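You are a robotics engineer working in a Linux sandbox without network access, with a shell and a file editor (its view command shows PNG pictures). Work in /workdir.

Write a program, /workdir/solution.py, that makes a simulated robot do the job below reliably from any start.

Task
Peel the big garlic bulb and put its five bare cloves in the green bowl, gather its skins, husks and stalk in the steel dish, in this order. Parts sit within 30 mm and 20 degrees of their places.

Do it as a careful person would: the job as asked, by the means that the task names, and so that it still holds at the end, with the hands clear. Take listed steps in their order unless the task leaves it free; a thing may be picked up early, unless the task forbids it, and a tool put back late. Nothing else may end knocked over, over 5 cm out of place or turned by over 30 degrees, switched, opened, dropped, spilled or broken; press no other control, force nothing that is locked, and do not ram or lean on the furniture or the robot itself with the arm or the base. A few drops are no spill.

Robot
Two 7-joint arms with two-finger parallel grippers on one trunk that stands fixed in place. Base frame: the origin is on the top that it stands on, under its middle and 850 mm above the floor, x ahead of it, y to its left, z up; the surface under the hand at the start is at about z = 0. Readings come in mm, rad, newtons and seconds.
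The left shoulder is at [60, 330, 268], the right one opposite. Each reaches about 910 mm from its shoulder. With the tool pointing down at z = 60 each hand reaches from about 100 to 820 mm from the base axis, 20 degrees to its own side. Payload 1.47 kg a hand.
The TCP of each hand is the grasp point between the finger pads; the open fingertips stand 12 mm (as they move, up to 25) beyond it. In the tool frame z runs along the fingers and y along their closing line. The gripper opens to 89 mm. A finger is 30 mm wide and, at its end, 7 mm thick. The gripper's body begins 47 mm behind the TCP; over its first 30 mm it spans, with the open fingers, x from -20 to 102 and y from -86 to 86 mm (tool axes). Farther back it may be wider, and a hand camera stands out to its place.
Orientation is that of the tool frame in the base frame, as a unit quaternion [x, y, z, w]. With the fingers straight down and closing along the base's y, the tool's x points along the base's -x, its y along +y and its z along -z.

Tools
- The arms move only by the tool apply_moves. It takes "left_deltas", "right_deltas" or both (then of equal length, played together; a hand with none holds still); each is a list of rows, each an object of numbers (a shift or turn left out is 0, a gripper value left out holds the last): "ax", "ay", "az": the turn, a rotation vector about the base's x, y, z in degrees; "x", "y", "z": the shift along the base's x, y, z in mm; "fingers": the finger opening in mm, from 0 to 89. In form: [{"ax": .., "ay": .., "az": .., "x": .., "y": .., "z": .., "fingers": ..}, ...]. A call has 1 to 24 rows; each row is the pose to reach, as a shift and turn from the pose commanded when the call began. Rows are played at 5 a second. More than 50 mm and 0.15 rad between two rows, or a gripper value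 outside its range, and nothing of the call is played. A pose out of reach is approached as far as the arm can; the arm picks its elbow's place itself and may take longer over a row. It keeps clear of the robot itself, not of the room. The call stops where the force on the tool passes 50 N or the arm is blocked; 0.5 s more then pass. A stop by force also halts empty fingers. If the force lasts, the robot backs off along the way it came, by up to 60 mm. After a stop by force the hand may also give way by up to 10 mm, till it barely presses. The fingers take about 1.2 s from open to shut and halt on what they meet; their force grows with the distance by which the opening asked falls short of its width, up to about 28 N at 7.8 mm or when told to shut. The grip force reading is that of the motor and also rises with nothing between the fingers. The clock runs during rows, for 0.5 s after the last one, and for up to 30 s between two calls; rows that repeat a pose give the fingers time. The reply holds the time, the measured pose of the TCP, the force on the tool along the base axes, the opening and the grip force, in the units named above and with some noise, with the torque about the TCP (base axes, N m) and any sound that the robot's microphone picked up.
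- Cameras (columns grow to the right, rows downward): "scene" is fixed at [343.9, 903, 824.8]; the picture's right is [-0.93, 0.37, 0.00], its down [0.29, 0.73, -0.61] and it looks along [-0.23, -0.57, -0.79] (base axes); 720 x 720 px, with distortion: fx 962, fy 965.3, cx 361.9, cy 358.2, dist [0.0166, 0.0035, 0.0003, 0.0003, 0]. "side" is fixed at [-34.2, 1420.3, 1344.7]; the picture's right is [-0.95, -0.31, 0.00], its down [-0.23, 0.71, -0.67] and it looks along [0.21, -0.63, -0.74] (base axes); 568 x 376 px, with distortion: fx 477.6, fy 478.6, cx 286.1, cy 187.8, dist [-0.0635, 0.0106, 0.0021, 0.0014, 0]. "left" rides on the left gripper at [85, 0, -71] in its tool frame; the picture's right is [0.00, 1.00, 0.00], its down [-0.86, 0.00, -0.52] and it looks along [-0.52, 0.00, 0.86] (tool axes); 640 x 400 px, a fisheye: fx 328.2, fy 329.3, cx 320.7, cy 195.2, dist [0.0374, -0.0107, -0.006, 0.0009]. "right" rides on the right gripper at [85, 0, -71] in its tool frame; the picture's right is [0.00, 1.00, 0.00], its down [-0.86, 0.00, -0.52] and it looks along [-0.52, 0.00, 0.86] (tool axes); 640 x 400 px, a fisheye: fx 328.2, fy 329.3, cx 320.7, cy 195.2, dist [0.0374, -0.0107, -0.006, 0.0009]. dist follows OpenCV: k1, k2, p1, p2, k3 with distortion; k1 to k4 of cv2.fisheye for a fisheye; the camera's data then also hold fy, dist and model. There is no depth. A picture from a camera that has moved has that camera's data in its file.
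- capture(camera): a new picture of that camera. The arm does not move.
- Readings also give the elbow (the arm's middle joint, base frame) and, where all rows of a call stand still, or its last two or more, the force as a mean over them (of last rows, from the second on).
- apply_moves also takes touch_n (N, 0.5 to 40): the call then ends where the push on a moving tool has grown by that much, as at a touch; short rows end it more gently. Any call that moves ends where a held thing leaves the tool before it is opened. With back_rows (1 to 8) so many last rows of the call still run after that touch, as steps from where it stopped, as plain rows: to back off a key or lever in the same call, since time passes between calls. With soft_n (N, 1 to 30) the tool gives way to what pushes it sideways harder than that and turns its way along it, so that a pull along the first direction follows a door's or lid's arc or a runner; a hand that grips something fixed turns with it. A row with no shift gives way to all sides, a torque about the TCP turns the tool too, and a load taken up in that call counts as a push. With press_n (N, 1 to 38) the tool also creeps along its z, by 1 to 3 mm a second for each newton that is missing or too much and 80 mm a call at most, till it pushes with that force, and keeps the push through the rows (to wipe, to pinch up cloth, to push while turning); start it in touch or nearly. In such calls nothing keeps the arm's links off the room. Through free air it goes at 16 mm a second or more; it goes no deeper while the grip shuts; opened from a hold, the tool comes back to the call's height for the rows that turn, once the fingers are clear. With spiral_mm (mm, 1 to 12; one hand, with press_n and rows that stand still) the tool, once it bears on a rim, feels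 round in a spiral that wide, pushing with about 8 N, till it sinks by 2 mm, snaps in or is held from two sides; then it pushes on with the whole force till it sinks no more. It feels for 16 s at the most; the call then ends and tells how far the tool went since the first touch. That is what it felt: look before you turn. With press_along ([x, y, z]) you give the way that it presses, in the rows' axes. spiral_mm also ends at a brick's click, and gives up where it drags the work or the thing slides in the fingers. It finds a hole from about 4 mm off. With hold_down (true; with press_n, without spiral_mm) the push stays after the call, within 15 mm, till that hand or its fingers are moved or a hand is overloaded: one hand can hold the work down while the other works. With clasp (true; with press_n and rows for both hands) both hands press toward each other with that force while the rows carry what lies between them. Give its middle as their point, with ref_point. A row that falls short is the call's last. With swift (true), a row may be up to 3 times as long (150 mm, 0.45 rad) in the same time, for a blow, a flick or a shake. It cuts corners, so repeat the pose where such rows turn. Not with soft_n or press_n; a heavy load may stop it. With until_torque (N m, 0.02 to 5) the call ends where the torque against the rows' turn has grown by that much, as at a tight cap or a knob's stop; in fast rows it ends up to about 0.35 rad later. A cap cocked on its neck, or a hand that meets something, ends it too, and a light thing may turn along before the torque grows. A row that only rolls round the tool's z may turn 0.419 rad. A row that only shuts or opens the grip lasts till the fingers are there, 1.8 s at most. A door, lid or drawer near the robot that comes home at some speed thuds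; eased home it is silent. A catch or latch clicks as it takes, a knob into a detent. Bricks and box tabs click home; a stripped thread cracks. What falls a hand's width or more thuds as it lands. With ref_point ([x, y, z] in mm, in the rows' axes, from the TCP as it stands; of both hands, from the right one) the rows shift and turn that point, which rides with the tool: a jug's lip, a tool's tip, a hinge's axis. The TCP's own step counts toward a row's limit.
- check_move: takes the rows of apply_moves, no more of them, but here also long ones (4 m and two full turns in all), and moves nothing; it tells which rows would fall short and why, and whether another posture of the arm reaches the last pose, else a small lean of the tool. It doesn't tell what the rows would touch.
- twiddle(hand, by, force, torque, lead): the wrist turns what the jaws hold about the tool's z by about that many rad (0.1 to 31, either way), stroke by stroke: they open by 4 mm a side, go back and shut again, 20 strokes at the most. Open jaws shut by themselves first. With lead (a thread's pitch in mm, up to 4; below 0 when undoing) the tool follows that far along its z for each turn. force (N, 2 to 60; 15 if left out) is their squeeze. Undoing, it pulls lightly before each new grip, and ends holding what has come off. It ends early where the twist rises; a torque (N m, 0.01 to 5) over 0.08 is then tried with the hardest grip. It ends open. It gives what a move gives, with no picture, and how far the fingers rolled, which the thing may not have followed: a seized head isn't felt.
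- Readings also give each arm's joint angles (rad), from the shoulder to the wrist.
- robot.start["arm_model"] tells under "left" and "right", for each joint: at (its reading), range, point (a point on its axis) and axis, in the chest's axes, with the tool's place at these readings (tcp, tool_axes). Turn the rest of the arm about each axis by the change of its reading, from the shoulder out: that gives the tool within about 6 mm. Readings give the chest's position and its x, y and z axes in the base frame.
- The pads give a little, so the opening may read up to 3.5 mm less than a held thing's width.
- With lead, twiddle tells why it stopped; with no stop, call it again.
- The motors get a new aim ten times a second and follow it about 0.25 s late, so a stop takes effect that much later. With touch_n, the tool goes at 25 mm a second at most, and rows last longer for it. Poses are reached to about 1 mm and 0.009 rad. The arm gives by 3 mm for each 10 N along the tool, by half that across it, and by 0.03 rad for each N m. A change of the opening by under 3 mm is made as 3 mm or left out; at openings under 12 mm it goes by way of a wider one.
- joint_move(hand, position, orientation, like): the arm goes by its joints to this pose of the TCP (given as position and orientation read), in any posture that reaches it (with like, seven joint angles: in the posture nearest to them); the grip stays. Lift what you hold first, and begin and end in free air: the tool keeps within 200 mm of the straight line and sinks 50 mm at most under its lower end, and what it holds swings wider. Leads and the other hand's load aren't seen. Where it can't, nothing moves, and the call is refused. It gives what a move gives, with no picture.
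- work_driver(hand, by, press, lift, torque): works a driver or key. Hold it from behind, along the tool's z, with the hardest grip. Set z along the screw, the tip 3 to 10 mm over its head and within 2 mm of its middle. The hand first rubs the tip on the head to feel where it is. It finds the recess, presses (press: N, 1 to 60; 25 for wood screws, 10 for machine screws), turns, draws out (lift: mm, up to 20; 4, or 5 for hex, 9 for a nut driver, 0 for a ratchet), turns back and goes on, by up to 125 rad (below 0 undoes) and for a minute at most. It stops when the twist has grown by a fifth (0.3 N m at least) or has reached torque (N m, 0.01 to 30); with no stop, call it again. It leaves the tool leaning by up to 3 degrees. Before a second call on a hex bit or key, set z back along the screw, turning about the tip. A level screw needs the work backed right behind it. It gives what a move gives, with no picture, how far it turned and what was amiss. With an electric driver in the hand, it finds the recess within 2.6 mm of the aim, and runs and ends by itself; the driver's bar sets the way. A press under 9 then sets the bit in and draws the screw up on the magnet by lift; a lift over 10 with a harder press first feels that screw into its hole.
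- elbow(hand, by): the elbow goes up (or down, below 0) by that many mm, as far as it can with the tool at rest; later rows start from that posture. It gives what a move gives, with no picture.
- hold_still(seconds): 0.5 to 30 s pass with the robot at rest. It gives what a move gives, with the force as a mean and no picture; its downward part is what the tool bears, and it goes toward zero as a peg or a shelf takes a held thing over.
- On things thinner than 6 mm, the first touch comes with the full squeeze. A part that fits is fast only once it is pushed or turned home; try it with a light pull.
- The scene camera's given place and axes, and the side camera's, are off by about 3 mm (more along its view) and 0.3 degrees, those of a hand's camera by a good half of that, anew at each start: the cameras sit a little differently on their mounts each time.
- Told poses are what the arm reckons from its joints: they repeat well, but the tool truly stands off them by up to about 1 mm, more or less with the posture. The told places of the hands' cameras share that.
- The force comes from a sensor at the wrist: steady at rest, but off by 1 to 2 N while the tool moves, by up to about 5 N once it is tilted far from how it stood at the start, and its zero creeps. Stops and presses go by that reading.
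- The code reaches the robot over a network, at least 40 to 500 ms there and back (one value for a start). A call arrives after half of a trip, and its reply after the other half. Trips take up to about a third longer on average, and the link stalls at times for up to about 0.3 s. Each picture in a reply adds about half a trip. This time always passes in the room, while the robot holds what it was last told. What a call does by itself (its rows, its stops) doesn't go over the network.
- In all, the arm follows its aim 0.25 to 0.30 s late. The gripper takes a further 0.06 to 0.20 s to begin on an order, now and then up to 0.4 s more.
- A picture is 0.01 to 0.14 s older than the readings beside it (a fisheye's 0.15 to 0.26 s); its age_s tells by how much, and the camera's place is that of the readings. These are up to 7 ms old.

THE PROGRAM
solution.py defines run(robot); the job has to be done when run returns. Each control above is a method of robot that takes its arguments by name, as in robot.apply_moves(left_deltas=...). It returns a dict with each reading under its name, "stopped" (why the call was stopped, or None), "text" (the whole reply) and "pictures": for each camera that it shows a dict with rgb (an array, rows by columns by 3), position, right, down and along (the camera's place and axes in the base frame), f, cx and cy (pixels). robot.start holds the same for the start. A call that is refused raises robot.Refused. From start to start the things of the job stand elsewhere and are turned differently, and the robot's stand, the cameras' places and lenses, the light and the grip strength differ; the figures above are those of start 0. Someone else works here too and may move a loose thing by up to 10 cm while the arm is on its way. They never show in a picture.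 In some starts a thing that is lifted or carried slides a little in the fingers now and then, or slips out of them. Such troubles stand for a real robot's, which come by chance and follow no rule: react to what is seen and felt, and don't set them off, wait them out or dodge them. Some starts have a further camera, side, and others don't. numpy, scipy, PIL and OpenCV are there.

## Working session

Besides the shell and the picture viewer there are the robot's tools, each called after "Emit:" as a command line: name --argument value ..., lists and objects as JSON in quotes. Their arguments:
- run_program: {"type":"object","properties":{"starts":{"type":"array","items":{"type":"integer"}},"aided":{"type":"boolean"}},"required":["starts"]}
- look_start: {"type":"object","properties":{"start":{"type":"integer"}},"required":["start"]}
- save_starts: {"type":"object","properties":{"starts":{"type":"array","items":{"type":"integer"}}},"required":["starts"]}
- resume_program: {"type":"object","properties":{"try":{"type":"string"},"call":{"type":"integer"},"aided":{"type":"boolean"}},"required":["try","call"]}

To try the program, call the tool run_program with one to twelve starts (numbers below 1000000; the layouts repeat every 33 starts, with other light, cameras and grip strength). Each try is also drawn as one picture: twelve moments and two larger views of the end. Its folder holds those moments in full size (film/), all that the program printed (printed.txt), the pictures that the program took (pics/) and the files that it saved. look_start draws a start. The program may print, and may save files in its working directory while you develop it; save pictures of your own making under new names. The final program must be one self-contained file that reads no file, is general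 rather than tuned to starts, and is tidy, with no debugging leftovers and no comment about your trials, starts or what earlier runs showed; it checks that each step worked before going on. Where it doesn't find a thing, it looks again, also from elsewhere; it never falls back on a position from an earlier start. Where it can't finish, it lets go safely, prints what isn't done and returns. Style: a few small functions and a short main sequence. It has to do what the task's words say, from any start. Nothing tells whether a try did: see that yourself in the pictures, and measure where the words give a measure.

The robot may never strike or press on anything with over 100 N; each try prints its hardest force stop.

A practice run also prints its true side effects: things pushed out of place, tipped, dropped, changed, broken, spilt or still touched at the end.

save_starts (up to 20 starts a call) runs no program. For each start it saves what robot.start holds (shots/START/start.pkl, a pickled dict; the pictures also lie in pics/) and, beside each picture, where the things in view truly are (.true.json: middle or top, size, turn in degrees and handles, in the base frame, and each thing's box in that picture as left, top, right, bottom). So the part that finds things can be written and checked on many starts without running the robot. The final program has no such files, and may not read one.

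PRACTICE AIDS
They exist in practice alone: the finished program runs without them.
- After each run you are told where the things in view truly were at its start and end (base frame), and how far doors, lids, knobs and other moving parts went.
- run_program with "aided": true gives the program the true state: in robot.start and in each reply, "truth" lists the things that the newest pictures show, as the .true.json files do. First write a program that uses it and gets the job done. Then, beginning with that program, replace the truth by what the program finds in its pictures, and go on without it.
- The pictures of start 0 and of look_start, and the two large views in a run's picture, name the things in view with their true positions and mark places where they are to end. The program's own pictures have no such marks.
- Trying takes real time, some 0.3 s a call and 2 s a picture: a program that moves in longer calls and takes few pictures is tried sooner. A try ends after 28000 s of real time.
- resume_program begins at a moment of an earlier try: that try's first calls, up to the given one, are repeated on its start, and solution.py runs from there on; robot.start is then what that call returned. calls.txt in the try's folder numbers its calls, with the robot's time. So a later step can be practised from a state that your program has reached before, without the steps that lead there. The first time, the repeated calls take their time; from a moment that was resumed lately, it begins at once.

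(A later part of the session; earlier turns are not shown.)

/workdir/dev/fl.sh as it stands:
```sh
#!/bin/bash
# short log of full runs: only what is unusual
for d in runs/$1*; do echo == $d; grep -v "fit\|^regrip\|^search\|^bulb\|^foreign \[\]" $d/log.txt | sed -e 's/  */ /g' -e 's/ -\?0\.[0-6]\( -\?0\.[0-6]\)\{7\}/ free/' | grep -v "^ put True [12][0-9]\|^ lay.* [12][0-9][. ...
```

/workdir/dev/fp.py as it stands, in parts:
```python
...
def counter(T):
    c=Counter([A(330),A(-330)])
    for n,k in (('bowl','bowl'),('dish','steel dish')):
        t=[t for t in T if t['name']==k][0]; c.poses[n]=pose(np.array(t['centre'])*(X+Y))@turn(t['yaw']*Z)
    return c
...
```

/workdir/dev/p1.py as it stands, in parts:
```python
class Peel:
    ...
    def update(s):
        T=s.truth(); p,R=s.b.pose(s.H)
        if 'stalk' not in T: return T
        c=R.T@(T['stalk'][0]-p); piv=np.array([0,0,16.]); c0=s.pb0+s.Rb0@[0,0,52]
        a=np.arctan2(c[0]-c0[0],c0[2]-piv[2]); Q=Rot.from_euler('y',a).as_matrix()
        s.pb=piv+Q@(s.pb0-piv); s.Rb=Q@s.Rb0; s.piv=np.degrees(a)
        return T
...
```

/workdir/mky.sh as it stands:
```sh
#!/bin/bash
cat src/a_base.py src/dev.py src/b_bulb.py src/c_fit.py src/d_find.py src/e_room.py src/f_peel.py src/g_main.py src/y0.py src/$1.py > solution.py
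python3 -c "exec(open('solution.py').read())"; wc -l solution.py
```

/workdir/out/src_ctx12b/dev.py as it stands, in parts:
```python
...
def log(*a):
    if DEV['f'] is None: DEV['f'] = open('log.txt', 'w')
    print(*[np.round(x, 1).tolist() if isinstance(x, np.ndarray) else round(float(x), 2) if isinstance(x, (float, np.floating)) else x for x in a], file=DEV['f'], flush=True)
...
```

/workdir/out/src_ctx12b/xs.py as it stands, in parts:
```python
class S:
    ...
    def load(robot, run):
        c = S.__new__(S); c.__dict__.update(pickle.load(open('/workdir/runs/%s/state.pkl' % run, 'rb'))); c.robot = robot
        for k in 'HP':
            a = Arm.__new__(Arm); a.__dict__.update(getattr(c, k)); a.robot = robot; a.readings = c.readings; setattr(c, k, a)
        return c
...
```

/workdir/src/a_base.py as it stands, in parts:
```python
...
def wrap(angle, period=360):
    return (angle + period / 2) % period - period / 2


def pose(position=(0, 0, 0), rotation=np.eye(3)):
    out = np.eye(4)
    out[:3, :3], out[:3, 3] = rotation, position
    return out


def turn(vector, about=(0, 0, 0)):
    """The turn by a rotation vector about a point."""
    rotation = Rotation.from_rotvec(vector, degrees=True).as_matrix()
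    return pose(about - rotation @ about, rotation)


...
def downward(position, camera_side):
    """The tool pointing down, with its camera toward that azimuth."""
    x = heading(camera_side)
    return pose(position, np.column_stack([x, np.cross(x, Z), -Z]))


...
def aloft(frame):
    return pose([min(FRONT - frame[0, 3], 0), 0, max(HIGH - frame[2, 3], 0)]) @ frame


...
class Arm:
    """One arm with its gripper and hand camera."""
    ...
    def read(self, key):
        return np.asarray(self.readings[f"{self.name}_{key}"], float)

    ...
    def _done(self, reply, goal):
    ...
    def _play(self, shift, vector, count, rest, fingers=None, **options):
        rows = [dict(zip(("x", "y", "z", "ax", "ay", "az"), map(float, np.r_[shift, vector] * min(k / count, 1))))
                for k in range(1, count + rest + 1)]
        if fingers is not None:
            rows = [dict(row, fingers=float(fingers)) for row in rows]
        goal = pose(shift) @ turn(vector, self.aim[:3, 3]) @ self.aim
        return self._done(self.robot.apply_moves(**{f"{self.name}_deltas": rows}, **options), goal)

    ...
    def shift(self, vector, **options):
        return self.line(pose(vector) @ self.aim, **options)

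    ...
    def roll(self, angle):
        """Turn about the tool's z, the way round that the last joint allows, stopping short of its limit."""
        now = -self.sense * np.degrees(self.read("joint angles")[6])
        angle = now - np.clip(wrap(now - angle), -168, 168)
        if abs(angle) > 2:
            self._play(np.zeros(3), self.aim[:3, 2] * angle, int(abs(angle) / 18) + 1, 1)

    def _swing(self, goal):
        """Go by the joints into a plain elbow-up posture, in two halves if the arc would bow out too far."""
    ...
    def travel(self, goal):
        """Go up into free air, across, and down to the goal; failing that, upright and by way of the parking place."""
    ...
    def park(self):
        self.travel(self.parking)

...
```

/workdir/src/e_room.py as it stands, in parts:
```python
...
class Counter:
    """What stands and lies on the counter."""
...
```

Emit:
run_program --starts '[6611,6616,6623]' --aided true

```text
start 6611: the program ran to its end; ended at 1454 s after 932 calls; force stops 0; side effects: none; picture: runs/112_start6611/film.png
truly, at the start (base frame, mm): bowl middle [252.0, -407.0, 34.0], turned -21.0 degrees; steel dish middle [213.0, 92.0, 30.0], turned -99.0 degrees; purple garlic husk middle [225.0, -145.0, 38.0], turned -117.0 degrees; purple garlic husk middle [240.0, -135.0, 38.0], turned -117.0 degrees; purple garlic husk middle [239.0, -117.0, 38.0], turned -117.0 degrees; purple garlic husk middle [218.0, -110.0, 38.0], turned -117.0 degrees; purple garlic husk middle [207.0, -133.0, 38.0], turned -117.0 degrees; big garlic skin middle [219.0, -142.0, 32.0], turned -117.0 degrees; big garlic skin middle [233.0, -114.0, 32.0], turned -117.0 degrees; big garlic stalk middle [226.0, -128.0, 52.0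], turned -117.0 degrees; little garlic board middle [226.0, -128.0, 4.0], turned -117.0 degrees
truly, at the end (base frame, mm): bowl middle [252.0, -407.0, 34.0], turned -21.0 degrees; big garlic clove middle [248.0, -385.0, 10.0], turned -59.0 degrees; big garlic clove middle [238.0, -430.0, 12.0], turned 172.0 degrees; big garlic clove middle [267.0, -397.0, 15.0], turned -102.0 degrees; big garlic clove middle [262.0, -428.0, 19.0], turned 8.0 degrees; big garlic clove middle [230.0, -414.0, 14.0], turned -25.0 degrees; steel dish middle [213.0, 92.0, 30.0], turned -99.0 degrees; purple garlic husk middle [231.0, 75.0, 26.0], turned -133.0 degrees; purple garlic husk middle [220.0, 132.0, 14.0], turned 14.0 degrees; purple garlic husk middle [180.0, 55.0, 15.0], turned -157.0 degrees; purple garlic husk middle [212.0, 105.0, 16.0], turned -144.0 degrees; purple garlic husk middle [254.0, 136.0, 17.0], turned -147.0 degrees; big garlic skin middle [176.0, 100.0, 18.0], turned -169.0 degrees; big garlic skin middle [254.0, 76.0, 18.0], turned -147.0 degrees; big garlic stalk middle [151.0, 133.0, 11.0], turned -9.0 degrees; garlic bulb middle [279.0, 603.0, 27.0], turned -117.0 degrees

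start 6616: the program ran to its end; ended at 577 s after 407 calls; force stops 0; side effects: none; picture: runs/112_start6616/film.png
truly, at the start (base frame, mm): bowl middle [227.0, 394.0, 34.0], turned 20.0 degrees; steel dish middle [191.0, -39.0, 30.0], turned -96.0 degrees; purple garlic husk middle [176.0, 214.0, 38.0], turned 57.0 degrees; purple garlic husk middle [160.0, 206.0, 38.0], turned 57.0 degrees; purple garlic husk middle [159.0, 188.0, 38.0], turned 57.0 degrees; purple garlic husk middle [179.0, 178.0, 38.0], turned 57.0 degrees; purple garlic husk middle [193.0, 200.0, 38.0], turned 57.0 degrees; big garlic skin middle [182.0, 210.0, 32.0], turned 57.0 degrees; big garlic skin middle [165.0, 184.0, 32.0], turned 57.0 degrees; big garlic stalk middle [173.0, 197.0, 52.0], turned 57.0 degrees; little garlic board middle [173.0, 197.0, 4.0], turned 57.0 degrees
truly, at the end (base frame, mm): bowl middle [227.0, 394.0, 34.0], turned 20.0 degrees; big garlic clove middle [339.0, -112.0, 11.0], turned 70.0 degrees; big garlic clove middle [400.0, -70.0, 10.0], turned 3.0 degrees; big garlic clove middle [332.0, -40.0, 10.0], turned 8.0 degrees; big garlic clove middle [345.0, -37.0, 26.0], turned 8.0 degrees; big garlic clove middle [365.0, -34.0, 14.0], turned 8.0 degrees; steel dish middle [191.0, -39.0, 30.0], turned -96.0 degrees; purple garlic husk middle [398.0, -209.0, 11.0], turned -110.0 degrees; purple garlic husk middle [359.0, -269.0, 10.0], turned -76.0 degrees; purple garlic husk middle [399.0, -331.0, 11.0], turned -106.0 degrees; purple garlic husk middle [401.0, -139.0, 13.0], turned 130.0 degrees; purple garlic husk middle [328.0, -180.0, 13.0], turned 113.0 degrees; big garlic skin middle [403.0, -479.0, 15.0], turned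 -154.0 degrees; big garlic skin middle [370.0, -397.0, 15.0], turned 87.0 degrees; big garlic stalk middle [343.0, -11.0, 7.0], turned 8.0 degrees; garlic bulb middle [151.0, -550.0, 27.0], turned 79.0 degrees
truly, parts that move: left pantry cupboard door turns from 0 (shut) to 90 (open) degrees: 0 at the start, 0 to 0 on the way, 0 at the end
Not done: the left arm's way is blocked.
Not known to be in the bowl: 5 clove(s).
Not known to be in the dish: 2 skin(s).
Not known to be in the dish: 5 husk(s).
Not known to be in the dish: 1 stalk(s).

start 6623: the program ran to its end; ended at 1755 s after 932 calls; force stops 0; side effects: none; picture: runs/112_start6623/film.png
truly, at the start (base frame, mm): bowl middle [345.0, 100.0, 34.0], turned 95.0 degrees; steel dish middle [112.0, 534.0, 30.0], turned -54.0 degrees; purple garlic husk middle [246.0, 259.0, 38.0], turned -66.0 degrees; purple garlic husk middle [248.0, 278.0, 38.0], turned -66.0 degrees; purple garlic husk middle [233.0, 288.0, 38.0], turned -66.0 degrees; purple garlic husk middle [214.0, 277.0, 38.0], turned -66.0 degrees; purple garlic husk middle [225.0, 253.0, 38.0], turned -66.0 degrees; big garlic skin middle [239.0, 257.0, 32.0], turned -66.0 degrees; big garlic skin middle [226.0, 285.0, 32.0], turned -66.0 degrees; big garlic stalk middle [233.0, 271.0, 52.0], turned -66.0 degrees; little garlic board middle [233.0, 271.0, 4.0], turned -66.0 degrees
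truly, at the end (base frame, mm): bowl middle [345.0, 100.0, 34.0], turned 95.0 degrees; big garlic clove middle [351.0, 101.0, 15.0], turned -90.0 degrees; big garlic clove middle [329.0, 86.0, 10.0], turned 148.0 degrees; big garlic clove middle [365.0, 125.0, 11.0], turned 45.0 degrees; big garlic clove middle [352.0, 78.0, 15.0], turned -134.0 degrees; big garlic clove middle [330.0, 112.0, 16.0], turned 50.0 degrees; steel dish middle [112.0, 534.0, 30.0], turned -54.0 degrees; purple garlic husk middle [44.0, 552.0, 9.0], turned 130.0 degrees; purple garlic husk middle [111.0, 573.0, 20.0], turned -12.0 degrees; purple garlic husk middle [120.0, 553.0, 15.0], turned 175.0 degrees; purple garlic husk middle [88.0, 456.0, 22.0], turned -20.0 degrees; purple garlic husk middle [73.0, 513.0, 14.0], turned -157.0 degrees; big garlic skin middle [156.0, 486.0, 19.0], turned -12.0 degrees; big garlic skin middle [97.0, 544.0, 19.0], turned 172.0 degrees; big garlic stalk middle [145.0, 530.0, 11.0], turned 142.0 degrees; mortar middle [248.0, -612.0, 45.0], turned -90.0 degrees
```

```bash
cd /workdir && dev/fl.sh 112 170
```

```text
== runs/112_start6611
foreign [('skin', [276, 605])]
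 locate bulb [228, -122] 0.18 last [230, -122] true [226, -128]
 STOP left 122.2 stopped in row 4 (left hand): the held thing left the tool; the commanded pose is now the 
 lay skin [400, 480] 20 False 64 125.9
 STOP left 162.4 stopped in row 6 (left hand): the held thing left the tool; the commanded pose is now the 
 lay skin [400, 370] 16.12 False 47.2 162.4
husk 162 | g8.8<pop> v-0.4 0.1 1.2 f0 B o CL <snap> o AGAIN
husk 162 | g8.8 v0 0 0.1 1.1 f0.4 B o CL o<pop> AGAIN
inspect clove [(18, 0.06), (90, 0.99), (90, 1), (90, 0.96), (90, 0.97), (162, 0.63), (162, 0.62), (162, 0), (234, 0), (306, 0)] [90]
clove 90 at [ 340. -170.] gap 12 touch -3.8 1.1 2.7 5.9 9.5 11.8 647.8
stalk at [400, -310] gap 20 way -86.65 touch 2.53
stock [('skin', [393, 456]), ('skin', [407, 346]), ('husk', [370, 280]), ('husk', [400, 210]), ('husk', [400, 140]), ('husk', [400, 70]), ('stalk', [400, -310]), ('husk',
 look 99 skin [393, 456] 
 look 103 skin [407, 346] 
stock [] {'clove': 5, 'skin': 2, 'husk': 5, 'stalk': 1}
 look 143 stalk [190, 90] 
 look 147 stalk [370, 90] 
 look 151 stalk [190, 270] 
 look 155 stalk [370, 270] 
 look 159 stalk [190, 450] 
 look 163 stalk [370, 450] 
 look 167 stalk [190, -90] 
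 look 171 stalk [370, -90] 
 look 175 stalk [190, -270] 
 look 179 stalk [370, -270] 
 look 183 stalk [190, -450] 
 look 187 stalk [370, -450] 
DONE 1453.8 elbow (-82, [350, 400, 330], [0.1, 0, -1])
== runs/112_start6616
husk 162 | g8.7<pop> v-0 0 0.9 f0 B o CL <snap> o AGAIN
husk 90 | g8.7<pop> v-0.1 0.5 0.4 0.6 2.3 f0 B o CL <snap> o AGAIN
husk 234 | g8.7<pop> v-0.1 -0.1 -0 1.1 f0 B o CL <snap> o AGAIN
joint_move refused left [375, -35.5, 200] [0, -0.8, -0.6] [340.5, -95, 200] it found no way there; nothing moved
joint_move refused left [340.4, -15.7, 200] [0, -0.8, -0.6] [375, -54.9, 200] it found no way there; nothing moved
 SHORT left 557.8 18.56 [340.4, -15.7, 200] [2.4, -0.8, -1.6, 2.1, 3.1, -0.4, 3]
joint_move refused left [340.4, -15.7, 200] [0, -0.8, -0.6] [353.6, -28.7, 200] it found no way there; nothing moved
 SHORT left 559.5 18.11 [340.4, -15.7, 200] [2.4, -0.8, -1.6, 2.1, 3.1, -0.4, 3]
joint_move refused left [345, 302.5, 300] [-0, -0, -1] [354, -27.7, 200.4] it found no way there; nothing moved
 SHORT left 561.1 321.5 [345, 302.5, 300] [2.3, -0.8, -1.5, 2.2, 3.1, -0.4, 3]
GIVEUP the left arm's way is blocked 561.1
joint_move refused left [360, 0, 200] [0, 0, -1] [355.3, -4.1, 203.9] it found no way there; nothing moved
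 SHORT left 561.9 6.03 [360, 0, 200] [2.3, -0.8, -1.6, 2.2, 3.1, -0.4, 3]
 SHORT left 562.9 6.36 [360, 0, 145] [2.4, -0.8, -1.7, 2.2, 3, -0.3, 3]
== runs/112_start6623
 locate bulb [238, 272] 0.15 last [236, 270] true [233, 271]
husk 306 | g8.8<pop> v0.1 -0.1 -0.2 -0.2 -0.2 0.9<snap> f0 B o CL o AGAIN
clove 234 at [ 350. -130.] gap 14 touch -1.1 <pop> 675.3
inspect clove [(18, 0), (90, 0), (162, 0), (234, 0.98), (234, 1), (234, 1), (234, 0.94), (306, 0.66), (306, 0.56), (306, 0)] [234]
clove 234 at [ 350. -130.] gap 14 touch -3.1 0 0 3.6 5.7 7.7 11.4 785
stalk at [400, -310] gap 20 way -86.63 touch -0.59
 look 82 clove [401, -85] clove [0, 1] [404, 21, 18] (clove 5); husk [-127, 75] [624, 30, 20] ( husk 16)
 look 86 clove [345, -66] clove [-1, 1] [332, 19, 18] (clove 3); husk [-127, 117] [540, 27, 20] ( husk 16)
stock [('skin', [400, 480]), ('skin', [370, 400]), ('husk', [400, 330]), ('husk', [360, 270]), ('husk', [160, 10]), ('stalk', [400, -310]), ('husk', [270, -11]), ('husk',
stock [] {'clove': 5, 'skin': 2, 'husk': 5, 'stalk': 1}
 look 134 stalk [190, 450] 
 look 138 stalk [370, 450] 
 look 142 stalk [190, 270] 
 look 146 stalk [370, 270] 
 look 150 stalk [190, 90] 
 look 154 stalk [370, 90] 
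 look 158 stalk [190, -90] 
 look 162 stalk [370, -90] 
 look 166 stalk [190, -270] 
 look 170 stalk [370, -270] 
 look 174 stalk [190, -450] 
 look 178 stalk [370, -450] 
DONE 1754 elbow (-82, [345, -307, 300], [-0, -0, -1])
```

```bash
cd /workdir && grep -v fit runs/112_start6616/log.txt | tail -16 | cut -c1-200; awk '$2>505' runs/112_start6616/calls.txt | tr '\n' ';' | sed 's/apply_moves/am/g; s/ s / /g'; python3 - <<'E'
import pickle,glob,numpy as np
for f in sorted(glob.glob('/workdir/runs/112_start6616/v/*.pkl'))[-3:]:
    d=pickle.load(open(f,'rb')); print(f[-7:-4],d['tag'],d['read']['clock'],d['read']['left_joint angles'])
S=pickle.load(open('/workdir/shots/16/start.pkl','rb')); print(S['arm_model']['left']['range'])
E
```

```text
   lay husk [400.0, -140.0] 12.69 True 30.0 454.6
inspect husk [(162, 0.0), (90, 0.0), (18, 0.0), (306, 0.0), (234, 0.0)] []
regrip 496.6 [350.6, 120.0, -8.4] 20.0
clove 18 at [ 340. -110.] gap 15 touch 0.5 1.6 3.9 -1.3pop <pop> 536.3
joint_move refused left [375.0, -35.5, 200.0] [0.0, -0.8, -0.6] [340.5, -95.0, 200.0] it found no way there; nothing moved
clove 90 at [400. -70.] gap 16 touch -0.1 1.9 4.2 -0.6pop <pop> 553.8
joint_move refused left [340.4, -15.7, 200.0] [0.0, -0.8, -0.6] [375.0, -54.9, 200.0] it found no way there; nothing moved
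  SHORT left 557.8 18.56 [340.4, -15.7, 200.0] [2.4, -0.8, -1.6, 2.1, 3.1, -0.4, 3.0]
joint_move refused left [340.4, -15.7, 200.0] [0.0, -0.8, -0.6] [353.6, -28.7, 200.0] it found no way there; nothing moved
  SHORT left 559.5 18.11 [340.4, -15.7, 200.0] [2.4, -0.8, -1.6, 2.1, 3.1, -0.4, 3.0]
joint_move refused left [345.0, 302.5, 300.0] [-0.0, -0.0, -1.0] [354.0, -27.7, 200.4] it found no way there; nothing moved
  SHORT left 561.1 321.5 [345.0, 302.5, 300.0] [2.3, -0.8, -1.5, 2.2, 3.1, -0.4, 3.0]
GIVEUP the left arm's way is blocked 561.1
joint_move refused left [360.0, 0.0, 200.0] [0.0, 0.0, -1.0] [355.3, -4.1, 203.9] it found no way there; nothing moved
  SHORT left 561.9 6.03 [360.0, 0.0, 200.0] [2.3, -0.8, -1.6, 2.2, 3.1, -0.4, 3.0]
  SHORT left 562.9 6.36 [360.0, 0.0, 145.0] [2.4, -0.8, -1.7, 2.2, 3.0, -0.3, 3.0]
359 505.3 am;360 506.9 joint_move;361 509.7 joint_move;362 512.5 am;363 513.5 am;364 513.5 capture;365 513.7 capture;366 516.7 joint_move;367 518.6 joint_move;368 519.6 am;369 524.1 joint_move;370 525.3 am;371 527.3 am;372 529.1 am;373 530.3 am;374 531.2 am;375 532.2 am;376 533.2 am;377 535.2 am;378 536.3 am;379 537.3 am;380 539.1 am;381 542.9 am;382 544.9 am;383 546.7 am;384 547.9 am;385 548.9 am;386 549.8 am;387 550.8 am;388 552.8 am;389 553.8 am;390 555.2 am;391 557.8 am;392 558.6 am;393 559.5 am;394 560.2 am;395 561.1 am;396 561.9 am;397 562.9 am;398 567.8 am;399 569.0 am;400 570.6 am;401 575.1 joint_move;402 576.9 joint_move;051 bears-husk-234 485.7 [0.855, -0.55, -0.504, 2.759, 0.356, 0.696, -1.126]
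052 bears-husk-234 513.5 [0.23, -0.421, 0.157, 2.731, 0.812, 0.794, 2.635]
053 bears-husk-234 513.5 [0.23, -0.421, 0.157, 2.731, 0.812, 0.794, 2.635]
[[-3.05433, 3.05433], [-2.02458, 2.05949], [-3.05433, 3.05433], [-0.05236, 3.15905], [-3.05433, 3.05433], [-1.65806, 3.10669], [-3.05433, 3.05433]]
```

```bash
cd /workdir && python3 - <<'E'
import pickle,numpy as np
S=pickle.load(open('/workdir/shots/16/start.pkl','rb'))
for h in ('left','right'):
    m=S['arm_model'][h]
    for k in m: print(h,k,np.round(np.array(m[k],float),2).tolist() if k!='range' else '')
E
cat > src/y15.py <<'E'
def run(robot):
    readings = dict(robot.start); counter = Counter([Arm(robot, n, readings) for n in ("left", "right")])
    for arm in sorted(counter.arms, key=lambda arm: -arm.side * arm.aim[1, 3]): arm.park()
    rng = np.random.default_rng(1)
    for hand in counter.arms[:1]:
        for trial in range(3):
            hand.travel(pose([350, 0, 112]) @ turn(-30 * hand.side * X) @ pose(-26 * Z) @ turn(-90 * hand.side * Z) @ downward(82 * Z, 90 * hand.side))
            lean = turn(-52 * hand.side * X); a0 = rng.uniform(-180, 180)
            for k, spot in enumerate([(340, -110), (400, -70), (340, -30), (400, 0), (350, 50)]):
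                g = np.array([spot[0], (spot[1] + 15) * hand.side, 120.0]); J = lambda: np.round(hand.read('joint angles'), 1).tolist()
                try:
                    hand.travel(aloft(pose(g) @ lean @ downward(0 * Z, 0))); a = J()
                    hand.roll(wrap(a0 + 72 * k)); hand.shift(g - hand.aim[:3, 3], step=25); log(spot, a, '->', J()); hand.shift(20 * Z)
                except GiveUp as e: log('GIVEUP', J())
        hand.park()
E
./mky.sh y15
```

```text
left at [-0.51, -0.3, 0.07, 2.24, 0.02, 1.19, 2.7]
left range 
left point [[60.0, 330.0, 0.0], [60.0, 330.0, 0.0], [-14.8, 288.5, 280.3], [30.9, 309.4, 295.6], [344.8, 457.0, 241.2], [344.8, 457.0, 241.2], [413.6, 489.7, 144.3]]
left axis [[0.0, 0.0, -1.0], [-0.48, 0.87, 0.0], [0.26, 0.14, -0.96], [-0.42, 0.91, 0.02], [-0.84, -0.4, 0.37], [-0.43, 0.9, -0.0], [-0.0, 0.0, 1.0]]
left slides [0.0, 0.0, 0.0, 0.0, 0.0, 0.0, 0.0]
left tcp [413.9, 489.6, -5.5]
left tool_axes [[-1.0, -0.0, -0.0], [-0.0, 1.0, -0.0], [0.0, -0.0, -1.0]]
right at [0.4, 0.3, 0.32, 1.41, -0.09, 1.44, -2.42]
right range 
right point [[60.0, -330.0, 0.0], [60.0, -330.0, 0.0], [139.6, -296.3, 280.0], [177.0, -262.5, 265.3], [444.6, -37.6, 299.2], [444.6, -37.6, 299.2], [501.9, 12.6, 202.3]]
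right axis [[0.0, 0.0, 1.0], [-0.39, 0.92, 0.0], [0.27, 0.12, 0.96], [-0.65, 0.76, 0.09], [0.75, 0.65, -0.12], [-0.66, 0.75, -0.0], [0.0, 0.0, -1.0]]
right slides [0.0, 0.0, 0.0, 0.0, 0.0, 0.0, 0.0]
right tcp [502.1, 12.7, 52.5]
right tool_axes [[-1.0, -0.0, -0.0], [-0.0, 1.0, 0.0], [0.0, 0.0, -1.0]]
1411 solution.py
```

Emit:
run_program --starts '[6616]' --aided true

```text
start 6616: the program ran to its end; ended at 141 s after 92 calls; force stops 0; side effects: none; picture: runs/113_start6616/film.png
truly, at the start (base frame, mm): bowl middle [227.0, 394.0, 34.0], turned 20.0 degrees; steel dish middle [191.0, -39.0, 30.0], turned -96.0 degrees; purple garlic husk middle [176.0, 214.0, 38.0], turned 57.0 degrees; purple garlic husk middle [160.0, 206.0, 38.0], turned 57.0 degrees; purple garlic husk middle [159.0, 188.0, 38.0], turned 57.0 degrees; purple garlic husk middle [179.0, 178.0, 38.0], turned 57.0 degrees; purple garlic husk middle [193.0, 200.0, 38.0], turned 57.0 degrees; big garlic skin middle [182.0, 210.0, 32.0], turned 57.0 degrees; big garlic skin middle [165.0, 184.0, 32.0], turned 57.0 degrees; big garlic stalk middle [173.0, 197.0, 52.0], turned 57.0 degrees; little garlic board middle [173.0, 197.0, 4.0], turned 57.0 degrees
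truly, at the end (base frame, mm): bowl middle [227.0, 394.0, 34.0], turned 20.0 degrees; steel dish middle [191.0, -39.0, 30.0], turned -96.0 degrees; purple garlic husk middle [176.0, 214.0, 38.0], turned 57.0 degrees; purple garlic husk middle [160.0, 206.0, 38.0], turned 57.0 degrees; purple garlic husk middle [159.0, 188.0, 38.0], turned 57.0 degrees; purple garlic husk middle [179.0, 178.0, 38.0], turned 57.0 degrees; purple garlic husk middle [193.0, 200.0, 38.0], turned 57.0 degrees; big garlic skin middle [182.0, 210.0, 32.0], turned 57.0 degrees; big garlic skin middle [165.0, 184.0, 32.0], turned 57.0 degrees; big garlic stalk middle [173.0, 197.0, 52.0], turned 57.0 degrees; garlic bulb middle [151.0, -550.0, 27.0], turned 79.0 degrees; garlic skin middle [162.0, -550.0, 16.0], turned 79.0 degrees; garlic skin middle [159.0, -539.0, 16.0], turned 79.0 degrees; garlic skin middle [153.0, -559.0, 16.0], turned 79.0 degrees; garlic skin middle [144.0, -537.0, 16.0], turned 79.0 degrees; wooden board middle [350.0, -820.0, 11.0], turned 94.0 degrees
```

```bash
cd /workdir && cut -c1-170 runs/113*/log.txt | head -50
```

```text
(340, -110) [2.0, -0.2, -1.0, 2.4, 1.5, 0.4, -0.4] -> [1.9, 0.3, -1.1, 2.4, 1.9, 0.8, -0.8]
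(400, -70) [1.9, -0.2, -1.1, 2.4, 1.3, 0.5, -0.4] -> [1.8, 0.4, -1.2, 2.4, 1.8, 1.0, -2.0]
(340, -30) [1.7, -0.4, -0.9, 2.6, 1.1, 0.3, -0.3] -> [2.2, -0.8, -1.6, 2.8, 0.2, -0.1, -2.4]
(400, 0) [1.6, -0.4, -1.0, 2.6, 1.0, 0.5, -0.3] -> [1.2, 0.1, -0.8, 2.5, 1.6, 0.8, 1.6]
(350, 50) [1.4, -0.7, -0.9, 2.8, 0.7, 0.4, -0.1] -> [1.5, -0.3, -1.1, 2.7, 1.4, 0.6, 0.4]
(340, -110) [2.0, -0.2, -1.0, 2.4, 1.5, 0.4, -0.4] -> [1.8, 0.2, -1.0, 2.4, 1.9, 0.7, 2.6]
(400, -70) [1.7, -0.1, -0.9, 2.4, 1.4, 0.5, -0.4] -> [1.5, 0.2, -0.9, 2.4, 1.7, 0.8, 1.5]
(340, -30) [1.7, -0.5, -1.0, 2.7, 1.0, 0.3, -0.3] -> [1.8, -0.1, -1.1, 2.6, 1.7, 0.6, 0.1]
(400, 0) [1.7, -0.5, -1.0, 2.6, 0.9, 0.4, -0.3] -> [2.2, -0.6, -1.6, 2.5, 1.0, 0.2, -0.8]
(350, 50) [1.3, -0.6, -0.8, 2.8, 0.8, 0.5, -0.2] -> [1.8, -0.8, -1.5, 2.8, 0.4, 0.1, -1.7]
(340, -110) [2.0, -0.2, -1.1, 2.4, 1.5, 0.4, -0.4] -> [1.9, 0.2, -1.0, 2.4, 1.9, 0.7, 1.5]
(400, -70) [2.0, -0.3, -1.2, 2.5, 1.2, 0.4, -0.4] -> [1.8, 0.4, -1.2, 2.4, 1.8, 1.0, 0.3]
(340, -30) [1.8, -0.6, -1.0, 2.7, 0.9, 0.2, -0.2] -> [2.2, -0.8, -1.5, 2.7, 0.9, -0.1, -0.7]
(400, 0) [1.6, -0.5, -1.0, 2.6, 0.9, 0.4, -0.3] -> [2.1, -0.8, -1.6, 2.6, 0.4, 0.1, -1.6]
(350, 50) [1.3, -0.6, -0.8, 2.8, 0.9, 0.5, -0.3] -> [1.8, -0.9, -1.6, 2.9, -0.0, 0.1, -2.5]
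```

```bash
cd /workdir && cat > src/y16.py <<'E'
def run(robot):
    readings = dict(pickle.load(open('/workdir/shots/16/start.pkl', 'rb'))); readings.update(robot.start)
    counter = Counter([Arm(robot, n, readings) for n in ("left", "right")]); hand = counter.arms[0]
    J = lambda: np.round(hand.read('joint angles'), 1).tolist()
    log('start', J(), hand.aim[:3, 3], hand.aim[:3, 2], hand.aim[:3, 0], counter.arms[1].aim[:3, 3])
    g = pose([375, -35.5, 200]) @ turn(-52 * X) @ downward(0 * Z, 0)
    def jm(g, like=None):
        try:
            r = robot.joint_move(hand='left', position=g[:3, 3].tolist(), orientation=Rotation.from_matrix(g[:3, :3]).as_quat().tolist(), **({'like': like} if like else {}))
            hand._done(r, g); log('ok', J(), r['clock']); return True
        except robot.Refused as e: log('refused', str(e)[:100])
    log(hand._swing(g), J())
    log(hand._swing(pose([-35, 20, 0]) @ g), J())
    P = aloft(hand.parking)
    for dz in (0, 100, 100):
        hand.shift(dz * Z); log('up', J())
        if jm(P, [0.1, -0.1, 0, 2.2, 0, 1.1, 0.0]) or jm(P): break
E
./mky.sh y16
```

```text
1413 solution.py
```

Emit:
resume_program --try "112_start6616" --call 380 --aided true

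```text
start 6616: the program ran to its end; ended at 544 s after 6 calls; force stops 0; side effects: big garlic is still touched; picture: runs/114_start6616/film.png
truly, at the start (base frame, mm): bowl middle [227.0, 394.0, 34.0], turned 20.0 degrees; steel dish middle [191.0, -39.0, 30.0], turned -96.0 degrees; purple garlic husk middle [176.0, 214.0, 38.0], turned 57.0 degrees; purple garlic husk middle [160.0, 206.0, 38.0], turned 57.0 degrees; purple garlic husk middle [159.0, 188.0, 38.0], turned 57.0 degrees; purple garlic husk middle [179.0, 178.0, 38.0], turned 57.0 degrees; purple garlic husk middle [193.0, 200.0, 38.0], turned 57.0 degrees; big garlic skin middle [182.0, 210.0, 32.0], turned 57.0 degrees; big garlic skin middle [165.0, 184.0, 32.0], turned 57.0 degrees; big garlic stalk middle [173.0, 197.0, 52.0], turned 57.0 degrees; little garlic board middle [173.0, 197.0, 4.0], turned 57.0 degrees
truly, at the end (base frame, mm): bowl middle [227.0, 394.0, 34.0], turned 20.0 degrees; big garlic clove middle [339.0, -112.0, 11.0], turned 70.0 degrees; big garlic clove middle [245.0, 505.0, 245.0], turned 108.0 degrees; big garlic clove middle [258.0, 494.0, 245.0], turned 108.0 degrees; big garlic clove middle [276.0, 503.0, 245.0], turned 108.0 degrees; big garlic clove middle [269.0, 525.0, 245.0], turned 108.0 degrees; steel dish middle [191.0, -39.0, 30.0], turned -96.0 degrees; purple garlic husk middle [398.0, -209.0, 11.0], turned -110.0 degrees; purple garlic husk middle [359.0, -269.0, 10.0], turned -76.0 degrees; purple garlic husk middle [399.0, -331.0, 11.0], turned -106.0 degrees; purple garlic husk middle [401.0, -139.0, 13.0], turned 130.0 degrees; purple garlic husk middle [328.0, -180.0, 13.0], turned 113.0 degrees; big garlic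 skin middle [403.0, -479.0, 15.0], turned -154.0 degrees; big garlic skin middle [370.0, -397.0, 15.0], turned 87.0 degrees; big garlic stalk middle [260.0, 510.0, 271.0], turned 108.0 degrees; garlic bulb middle [151.0, -550.0, 27.0], turned 79.0 degrees
truly, parts that move: left pantry cupboard door turns from 0 (shut) to 90 (open) degrees: 0 at the start, 0 to 0 on the way, 0 at the end
```

```bash
cd /workdir && cut -c1-190 runs/114*/log.txt | head -50
```

```text
start [2.5, -1.1, -1.4, 2.2, 2.1, -0.6, -1.7] [374.5, -35.1, 200.5] [-0.0, -0.8, -0.6] [1.0, -0.0, -0.0] [260.4, -509.8, 300.2]
joint_move refused left [375.0, -35.5, 200.0] [0.0, -0.8, -0.6] [374.5, -35.1, 200.5] it found no way there; nothing moved
True [2.5, -1.1, -1.4, 2.2, 2.1, -0.6, -1.7]
joint_move refused left [340.0, -15.5, 200.0] [0.0, -0.8, -0.6] [375.0, -35.5, 200.0] it found no way there; nothing moved
True [2.3, -1.1, -1.3, 2.3, 2.1, -0.5, -1.6]
up [2.3, -1.1, -1.3, 2.3, 2.1, -0.5, -1.6]
refused it found no way there; nothing moved
ok [1.0, -0.9, -1.0, 2.1, 2.5, -1.6, -2.9] 543.7
```

```bash
cd /workdir; ls; wc -l src/*.py; cat mkf.sh mkfinal.sh mky.sh; cat src/a_base.py
```

```text
dev
lg.sh
mk.sh
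mkf.sh
mkfinal.sh
mky.sh
out
pics
runs
shots
solution.py
src
start0
   250 src/a_base.py
    31 src/b_bulb.py
    83 src/c_fit.py
   206 src/d_find.py
    50 src/dev.py
   223 src/e_room.py
   359 src/f_peel.py
   162 src/g_main.py
   103 src/j1.py
    65 src/j2.py
    22 src/k1.py
    13 src/poses.py
    16 src/x1.py
    19 src/x2.py
    11 src/x3.py
    29 src/x4.py
    20 src/x5.py
    25 src/x6.py
    16 src/x7.py
    33 src/xq.py
    78 src/xs.py
    32 src/y0.py
    46 src/y1.py
    27 src/y10.py
     5 src/y11.py
    34 src/y12.py
    13 src/y13.py
     8 src/y14.py
    15 src/y15.py
    17 src/y16.py
    11 src/y2.py
    17 src/y3.py
    30 src/y4.py
    24 src/y5.py
    32 src/y6.py
    44 src/y7.py
    34 src/y8.py
    50 src/y9.py
  2253 total
#!/bin/bash
cat src/a_base.py src/dev.py src/b_bulb.py src/c_fit.py src/d_find.py src/e_room.py src/f_peel.py src/g_main.py > solution.py
python3 -c "exec(open('solution.py').read())"; wc -l solution.py
#!/bin/bash
python3 - <<'PY'
import re
parts=[]
for n in "a_base b_bulb c_fit d_find e_room f_peel g_main".split():
    lines=[]
    for l in open(f'/workdir/src/{n}.py').read().split('\n'):
        if l.rstrip().endswith('#DEV'): continue
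        lines.append(l.replace('#FINAL ',''))
    parts.append('\n'.join(lines).strip('\n'))
open('/workdir/out/final.py','w').write('\n\n\n'.join(parts)+'\n')
PY
python3 -c "exec(open('/workdir/out/final.py').read())"; wc -l /workdir/out/final.py
grep -n "DEV\|log(\|heard()\|dev_\|truth" /workdir/out/final.py
python3 -m pyflakes /workdir/out/final.py 2>&1 | head
#!/bin/bash
cat src/a_base.py src/dev.py src/b_bulb.py src/c_fit.py src/d_find.py src/e_room.py src/f_peel.py src/g_main.py src/y0.py src/$1.py > solution.py
python3 -c "exec(open('solution.py').read())"; wc -l solution.py
"""Peel a garlic bulb: bare cloves into the green bowl, then skins, husks and stalk into the steel dish.

One hand holds the bulb by its stalk and turns it, the other pulls the pieces off.
Lengths are in mm, angles in degrees, and a pose is a 4 x 4 matrix.
"""
from collections import namedtuple
from contextlib import suppress
from itertools import product

import cv2
import numpy as np
from scipy import interpolate, ndimage, spatial
from scipy.spatial.transform import Rotation

X, Y, Z = np.eye(3)
NEAR, FAR = 275, 690    # the distances from its base between which an arm works upright
FRONT, HIGH = 375, 200  # a hand travels behind this x and above this z
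COUNTER_TINT = np.array([-0.06, 0, -0.015])


class GiveUp(Exception):
    """The job cannot go on."""


# ---------------------------------------------------------------- geometry

def unit(v):
    return np.asarray(v, float) / np.linalg.norm(v)


def heading(angle):
    return np.array([np.cos(np.radians(angle)), np.sin(np.radians(angle)), 0.0])


def azimuth(v):
    return np.degrees(np.arctan2(v[1], v[0]))


def wrap(angle, period=360):
    return (angle + period / 2) % period - period / 2


def pose(position=(0, 0, 0), rotation=np.eye(3)):
    out = np.eye(4)
    out[:3, :3], out[:3, 3] = rotation, position
    return out


def turn(vector, about=(0, 0, 0)):
    """The turn by a rotation vector about a point."""
    rotation = Rotation.from_rotvec(vector, degrees=True).as_matrix()
    return pose(about - rotation @ about, rotation)


def turn_vector(rotation):
    return Rotation.from_matrix(rotation[:3, :3]).as_rotvec(degrees=True)


def carry(frame, points):
    return np.asarray(points, float) @ frame[:3, :3].T + frame[:3, 3]


def downward(position, camera_side):
    """The tool pointing down, with its camera toward that azimuth."""
    x = heading(camera_side)
    return pose(position, np.column_stack([x, np.cross(x, Z), -Z]))


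def upright(frame):
    """That pose of the tool, turned the shortest way to point down."""
    lean = np.cross(frame[:3, 2], -Z) + 1e-9
    return turn(np.degrees(np.arccos(np.clip(-frame[2, 2], -1, 1))) * unit(lean), frame[:3, 3]) @ frame


def aloft(frame):
    return pose([min(FRONT - frame[0, 3], 0), 0, max(HIGH - frame[2, 3], 0)]) @ frame


def tip_reach(opening):
    """How far the fingertips stand beyond the TCP."""
    return np.sqrt(55 ** 2 - (opening / 2 - 9) ** 2) - 30


# ---------------------------------------------------------------- robot

class View:
    """A picture of a hand's fisheye camera, as logarithms, its colour cast taken out by the look of the counter."""

    def __init__(self, picture, arm):
        self.arm, self.opening = arm, arm.gap()
        self.rgb = np.asarray(picture["rgb"])  #DEV
        self.axes = np.array([picture["right"], picture["down"], picture["along"]], float)
        self.origin = np.asarray(picture["position"], float) + arm.camera_offset @ self.axes
        self.focal = np.array([picture["f"], picture["fy"]])
        self.centre = np.array([picture["cx"], picture["cy"]])
        self.dist = np.r_[picture["dist"][::-1], 1]
        self.logs = np.log(cv2.GaussianBlur(np.float32(picture["rgb"]), (0, 0), 0.8) + 12)
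        upper = self.logs[:200:4, ::4].reshape(-1, 3)
        dark = upper[upper.mean(1) <= np.median(upper.mean(1))]
        self.logs -= np.clip(np.median(dark - dark[:, 1:2], 0) - COUNTER_TINT, -0.08, 0.08).astype(np.float32)
        self.counter_level = np.median(self.logs[::4, ::4, 0])
        self.slopes = [cv2.Sobel(np.log(np.exp(self.logs) + 13), -1, dx, 1 - dx) / 8 for dx in (1, 0)]

    def project(self, points):
        local = (points - self.origin) @ self.axes.T
        flat, depth = local[..., :2], local[..., 2:]
        radius = np.linalg.norm(flat, axis=-1, keepdims=True) + 1e-9
        angle = np.minimum(np.arctan2(radius, depth), 1.3)
        return flat / radius * angle * np.polyval(self.dist, angle ** 2) * self.focal + self.centre

    def colours(self, points):
        """The logarithms of the colours where the points show; NaN outside the picture and behind the fingers."""
        pixels = self.project(points).astype(np.float32)
        logs = cv2.remap(self.logs, pixels, None, cv2.INTER_LINEAR, borderValue=(np.nan,) * 4)
        aside, below = abs(pixels[..., 0] - self.centre[0]), pixels[..., 1] - self.centre[1]
        width = 25 + 0.4 * below + 1.5 * np.maximum(below - 140, 0)
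        logs[(below > 33) & (aside > 1.2 * self.opening - 4) & (aside < 1.4 * self.opening + width)] = np.nan
        return logs


class Arm:
    """One arm with its gripper and hand camera."""

    def __init__(self, robot, name, readings):
        self.robot, self.name, self.readings = robot, name, readings
        model = readings["arm_model"][name]
        self.base = np.add(model["point"][0], readings["chest position"]) * (X + Y)
        self.sense = np.sign(model["axis"][0][2])
        self.side = np.sign(self.base[1])
        self.aim, self.parking = self.measured(), downward([260, 510 * self.side, 300], 0)
        self.camera_offset = np.zeros(3)
        self.sounds, self.shut, self.lost_at = "", False, None

    def read(self, key):
        return np.asarray(self.readings[f"{self.name}_{key}"], float)

    def measured(self):
        return pose(self.read("position"), Rotation.from_quat(self.read("orientation")).as_matrix())

    def gap(self):
        return float(self.read("finger_gap"))

    def holds(self):
        return self.shut and self.gap() > 3

    def distance(self, point):
        return np.linalg.norm((point - self.base)[:2])

    def bearing(self, point):
        return azimuth(point - self.base)

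    def reaches(self, goal):
        """Whether the wrist is well ahead of the trunk and the base, and near enough to get there from above."""
        wrist = carry(goal, -280 * Z)
        return wrist[0] > 130 and NEAR < self.distance(wrist) < FAR

    def over(self, point, camera_side=0):
        """Fingertips at the point, the camera that far round from outward. Near the base the tool leans in,
        which keeps the elbow from swinging out behind."""
        bearing = self.bearing(point)
        lean = 25 * (self.distance(point) < NEAR) * heading(bearing + 90)
        return turn(lean, point) @ downward(point + 25 * Z, bearing + camera_side)

    def _done(self, reply, goal):
        self.readings.update(reply)
        self.sounds += str(reply.get("heard") or "")
        arrived = not reply["stopped"] and np.linalg.norm(self.read("position") - goal[:3, 3]) < 12
        dev_reply(self, reply, goal)  #DEV
        self.aim = goal if arrived else self.measured()
        if self.lost_at is None and (not self.holds() or "left the tool" in str(reply["stopped"])):
            self.lost_at = self.read("position")
        return arrived

    def _play(self, shift, vector, count, rest, fingers=None, **options):
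        rows = [dict(zip(("x", "y", "z", "ax", "ay", "az"), map(float, np.r_[shift, vector] * min(k / count, 1))))
                for k in range(1, count + rest + 1)]
        if fingers is not None:
            rows = [dict(row, fingers=float(fingers)) for row in rows]
        goal = pose(shift) @ turn(vector, self.aim[:3, 3]) @ self.aim
        return self._done(self.robot.apply_moves(**{f"{self.name}_deltas": rows}, **options), goal)

    def line(self, goal, step=35, rest=0, **options):
        """Go straight to a pose, so many mm a row. False if the move was stopped or fell short."""
        while rest or not np.allclose(goal, self.aim, atol=1e-3):
            shift, vector = goal[:3, 3] - self.aim[:3, 3], turn_vector(goal @ np.linalg.inv(self.aim))
            needed = int(max(np.linalg.norm(shift) / step, np.linalg.norm(vector) / 8)) + 1
            count = min(needed, 24 - rest)
            if not self._play(shift * count / needed, vector * count / needed, count, rest, **options):
                return False
            if count == needed:
                break
        return True

    def shift(self, vector, **options):
        return self.line(pose(vector) @ self.aim, **options)

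    def grip(self, opening):
        self.shut = opening == 0
        if self.shut:
            self.lost_at = None
        self._play(np.zeros(3), np.zeros(3), 1, 0, fingers=min(opening, 89))
        self.shut &= "force" not in str(self.readings["stopped"])
        return self.gap()

    def roll(self, angle):
        """Turn about the tool's z, the way round that the last joint allows, stopping short of its limit."""
        now = -self.sense * np.degrees(self.read("joint angles")[6])
        angle = now - np.clip(wrap(now - angle), -168, 168)
        if abs(angle) > 2:
            self._play(np.zeros(3), self.aim[:3, 2] * angle, int(abs(angle) / 18) + 1, 1)

    def _swing(self, goal):
        """Go by the joints into a plain elbow-up posture, in two halves if the arc would bow out too far."""
        ends = self.aim[:3, 3], goal[:3, 3]
        if np.allclose(goal, self.aim, atol=1e-3):
            return True
        bow = self.base + heading(np.mean([self.bearing(p) for p in ends])) * np.mean([self.distance(p) for p in ends])
        if bow[0] > FRONT + 20:
            middle = np.array([FRONT - 30, bow[1], max(p[2] for p in ends)])
            return self._swing(downward(middle, self.bearing(middle))) and self._swing(goal)
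        bearing = self.bearing(goal[:3, 3] - 150 * goal[:3, 2])
        twist = np.radians(wrap(azimuth(upright(goal)[:3, 0]) - bearing))
        like = [self.sense * np.radians(bearing), -0.1, 0, 2.2, 0, 1.1, -self.sense * np.clip(twist, -3, 3)]
        try:
            reply = self.robot.joint_move(hand=self.name, position=goal[:3, 3].tolist(), like=np.array(like).tolist(),
                                          orientation=Rotation.from_matrix(goal[:3, :3]).as_quat().tolist())
        except self.robot.Refused as error:  #DEV
            log("joint_move refused", self.name, goal[:3, 3], goal[:3, 2], self.aim[:3, 3], str(error)[:150])  #DEV
        #FINAL except self.robot.Refused:
            return self.line(goal)
        return self._done(reply, goal)

    def travel(self, goal):
        """Go up into free air, across, and down to the goal; failing that, upright and by way of the parking place."""
        for stops in ([goal], [goal], [self.parking, goal]):
            if len(stops) > 1:
                self.line(upright(self.aim))
            if all(self.line(aloft(self.aim)) and self._swing(aloft(stop)) and self.line(stop) for stop in stops):
                return
        raise GiveUp(f"the {self.name} arm's way is blocked")

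    def park(self):
        self.travel(self.parking)

    def look(self):
        reply = self.robot.capture(camera=self.name)
        dev_look(self, reply)  #DEV
        return View(reply["pictures"][self.name], self)
```

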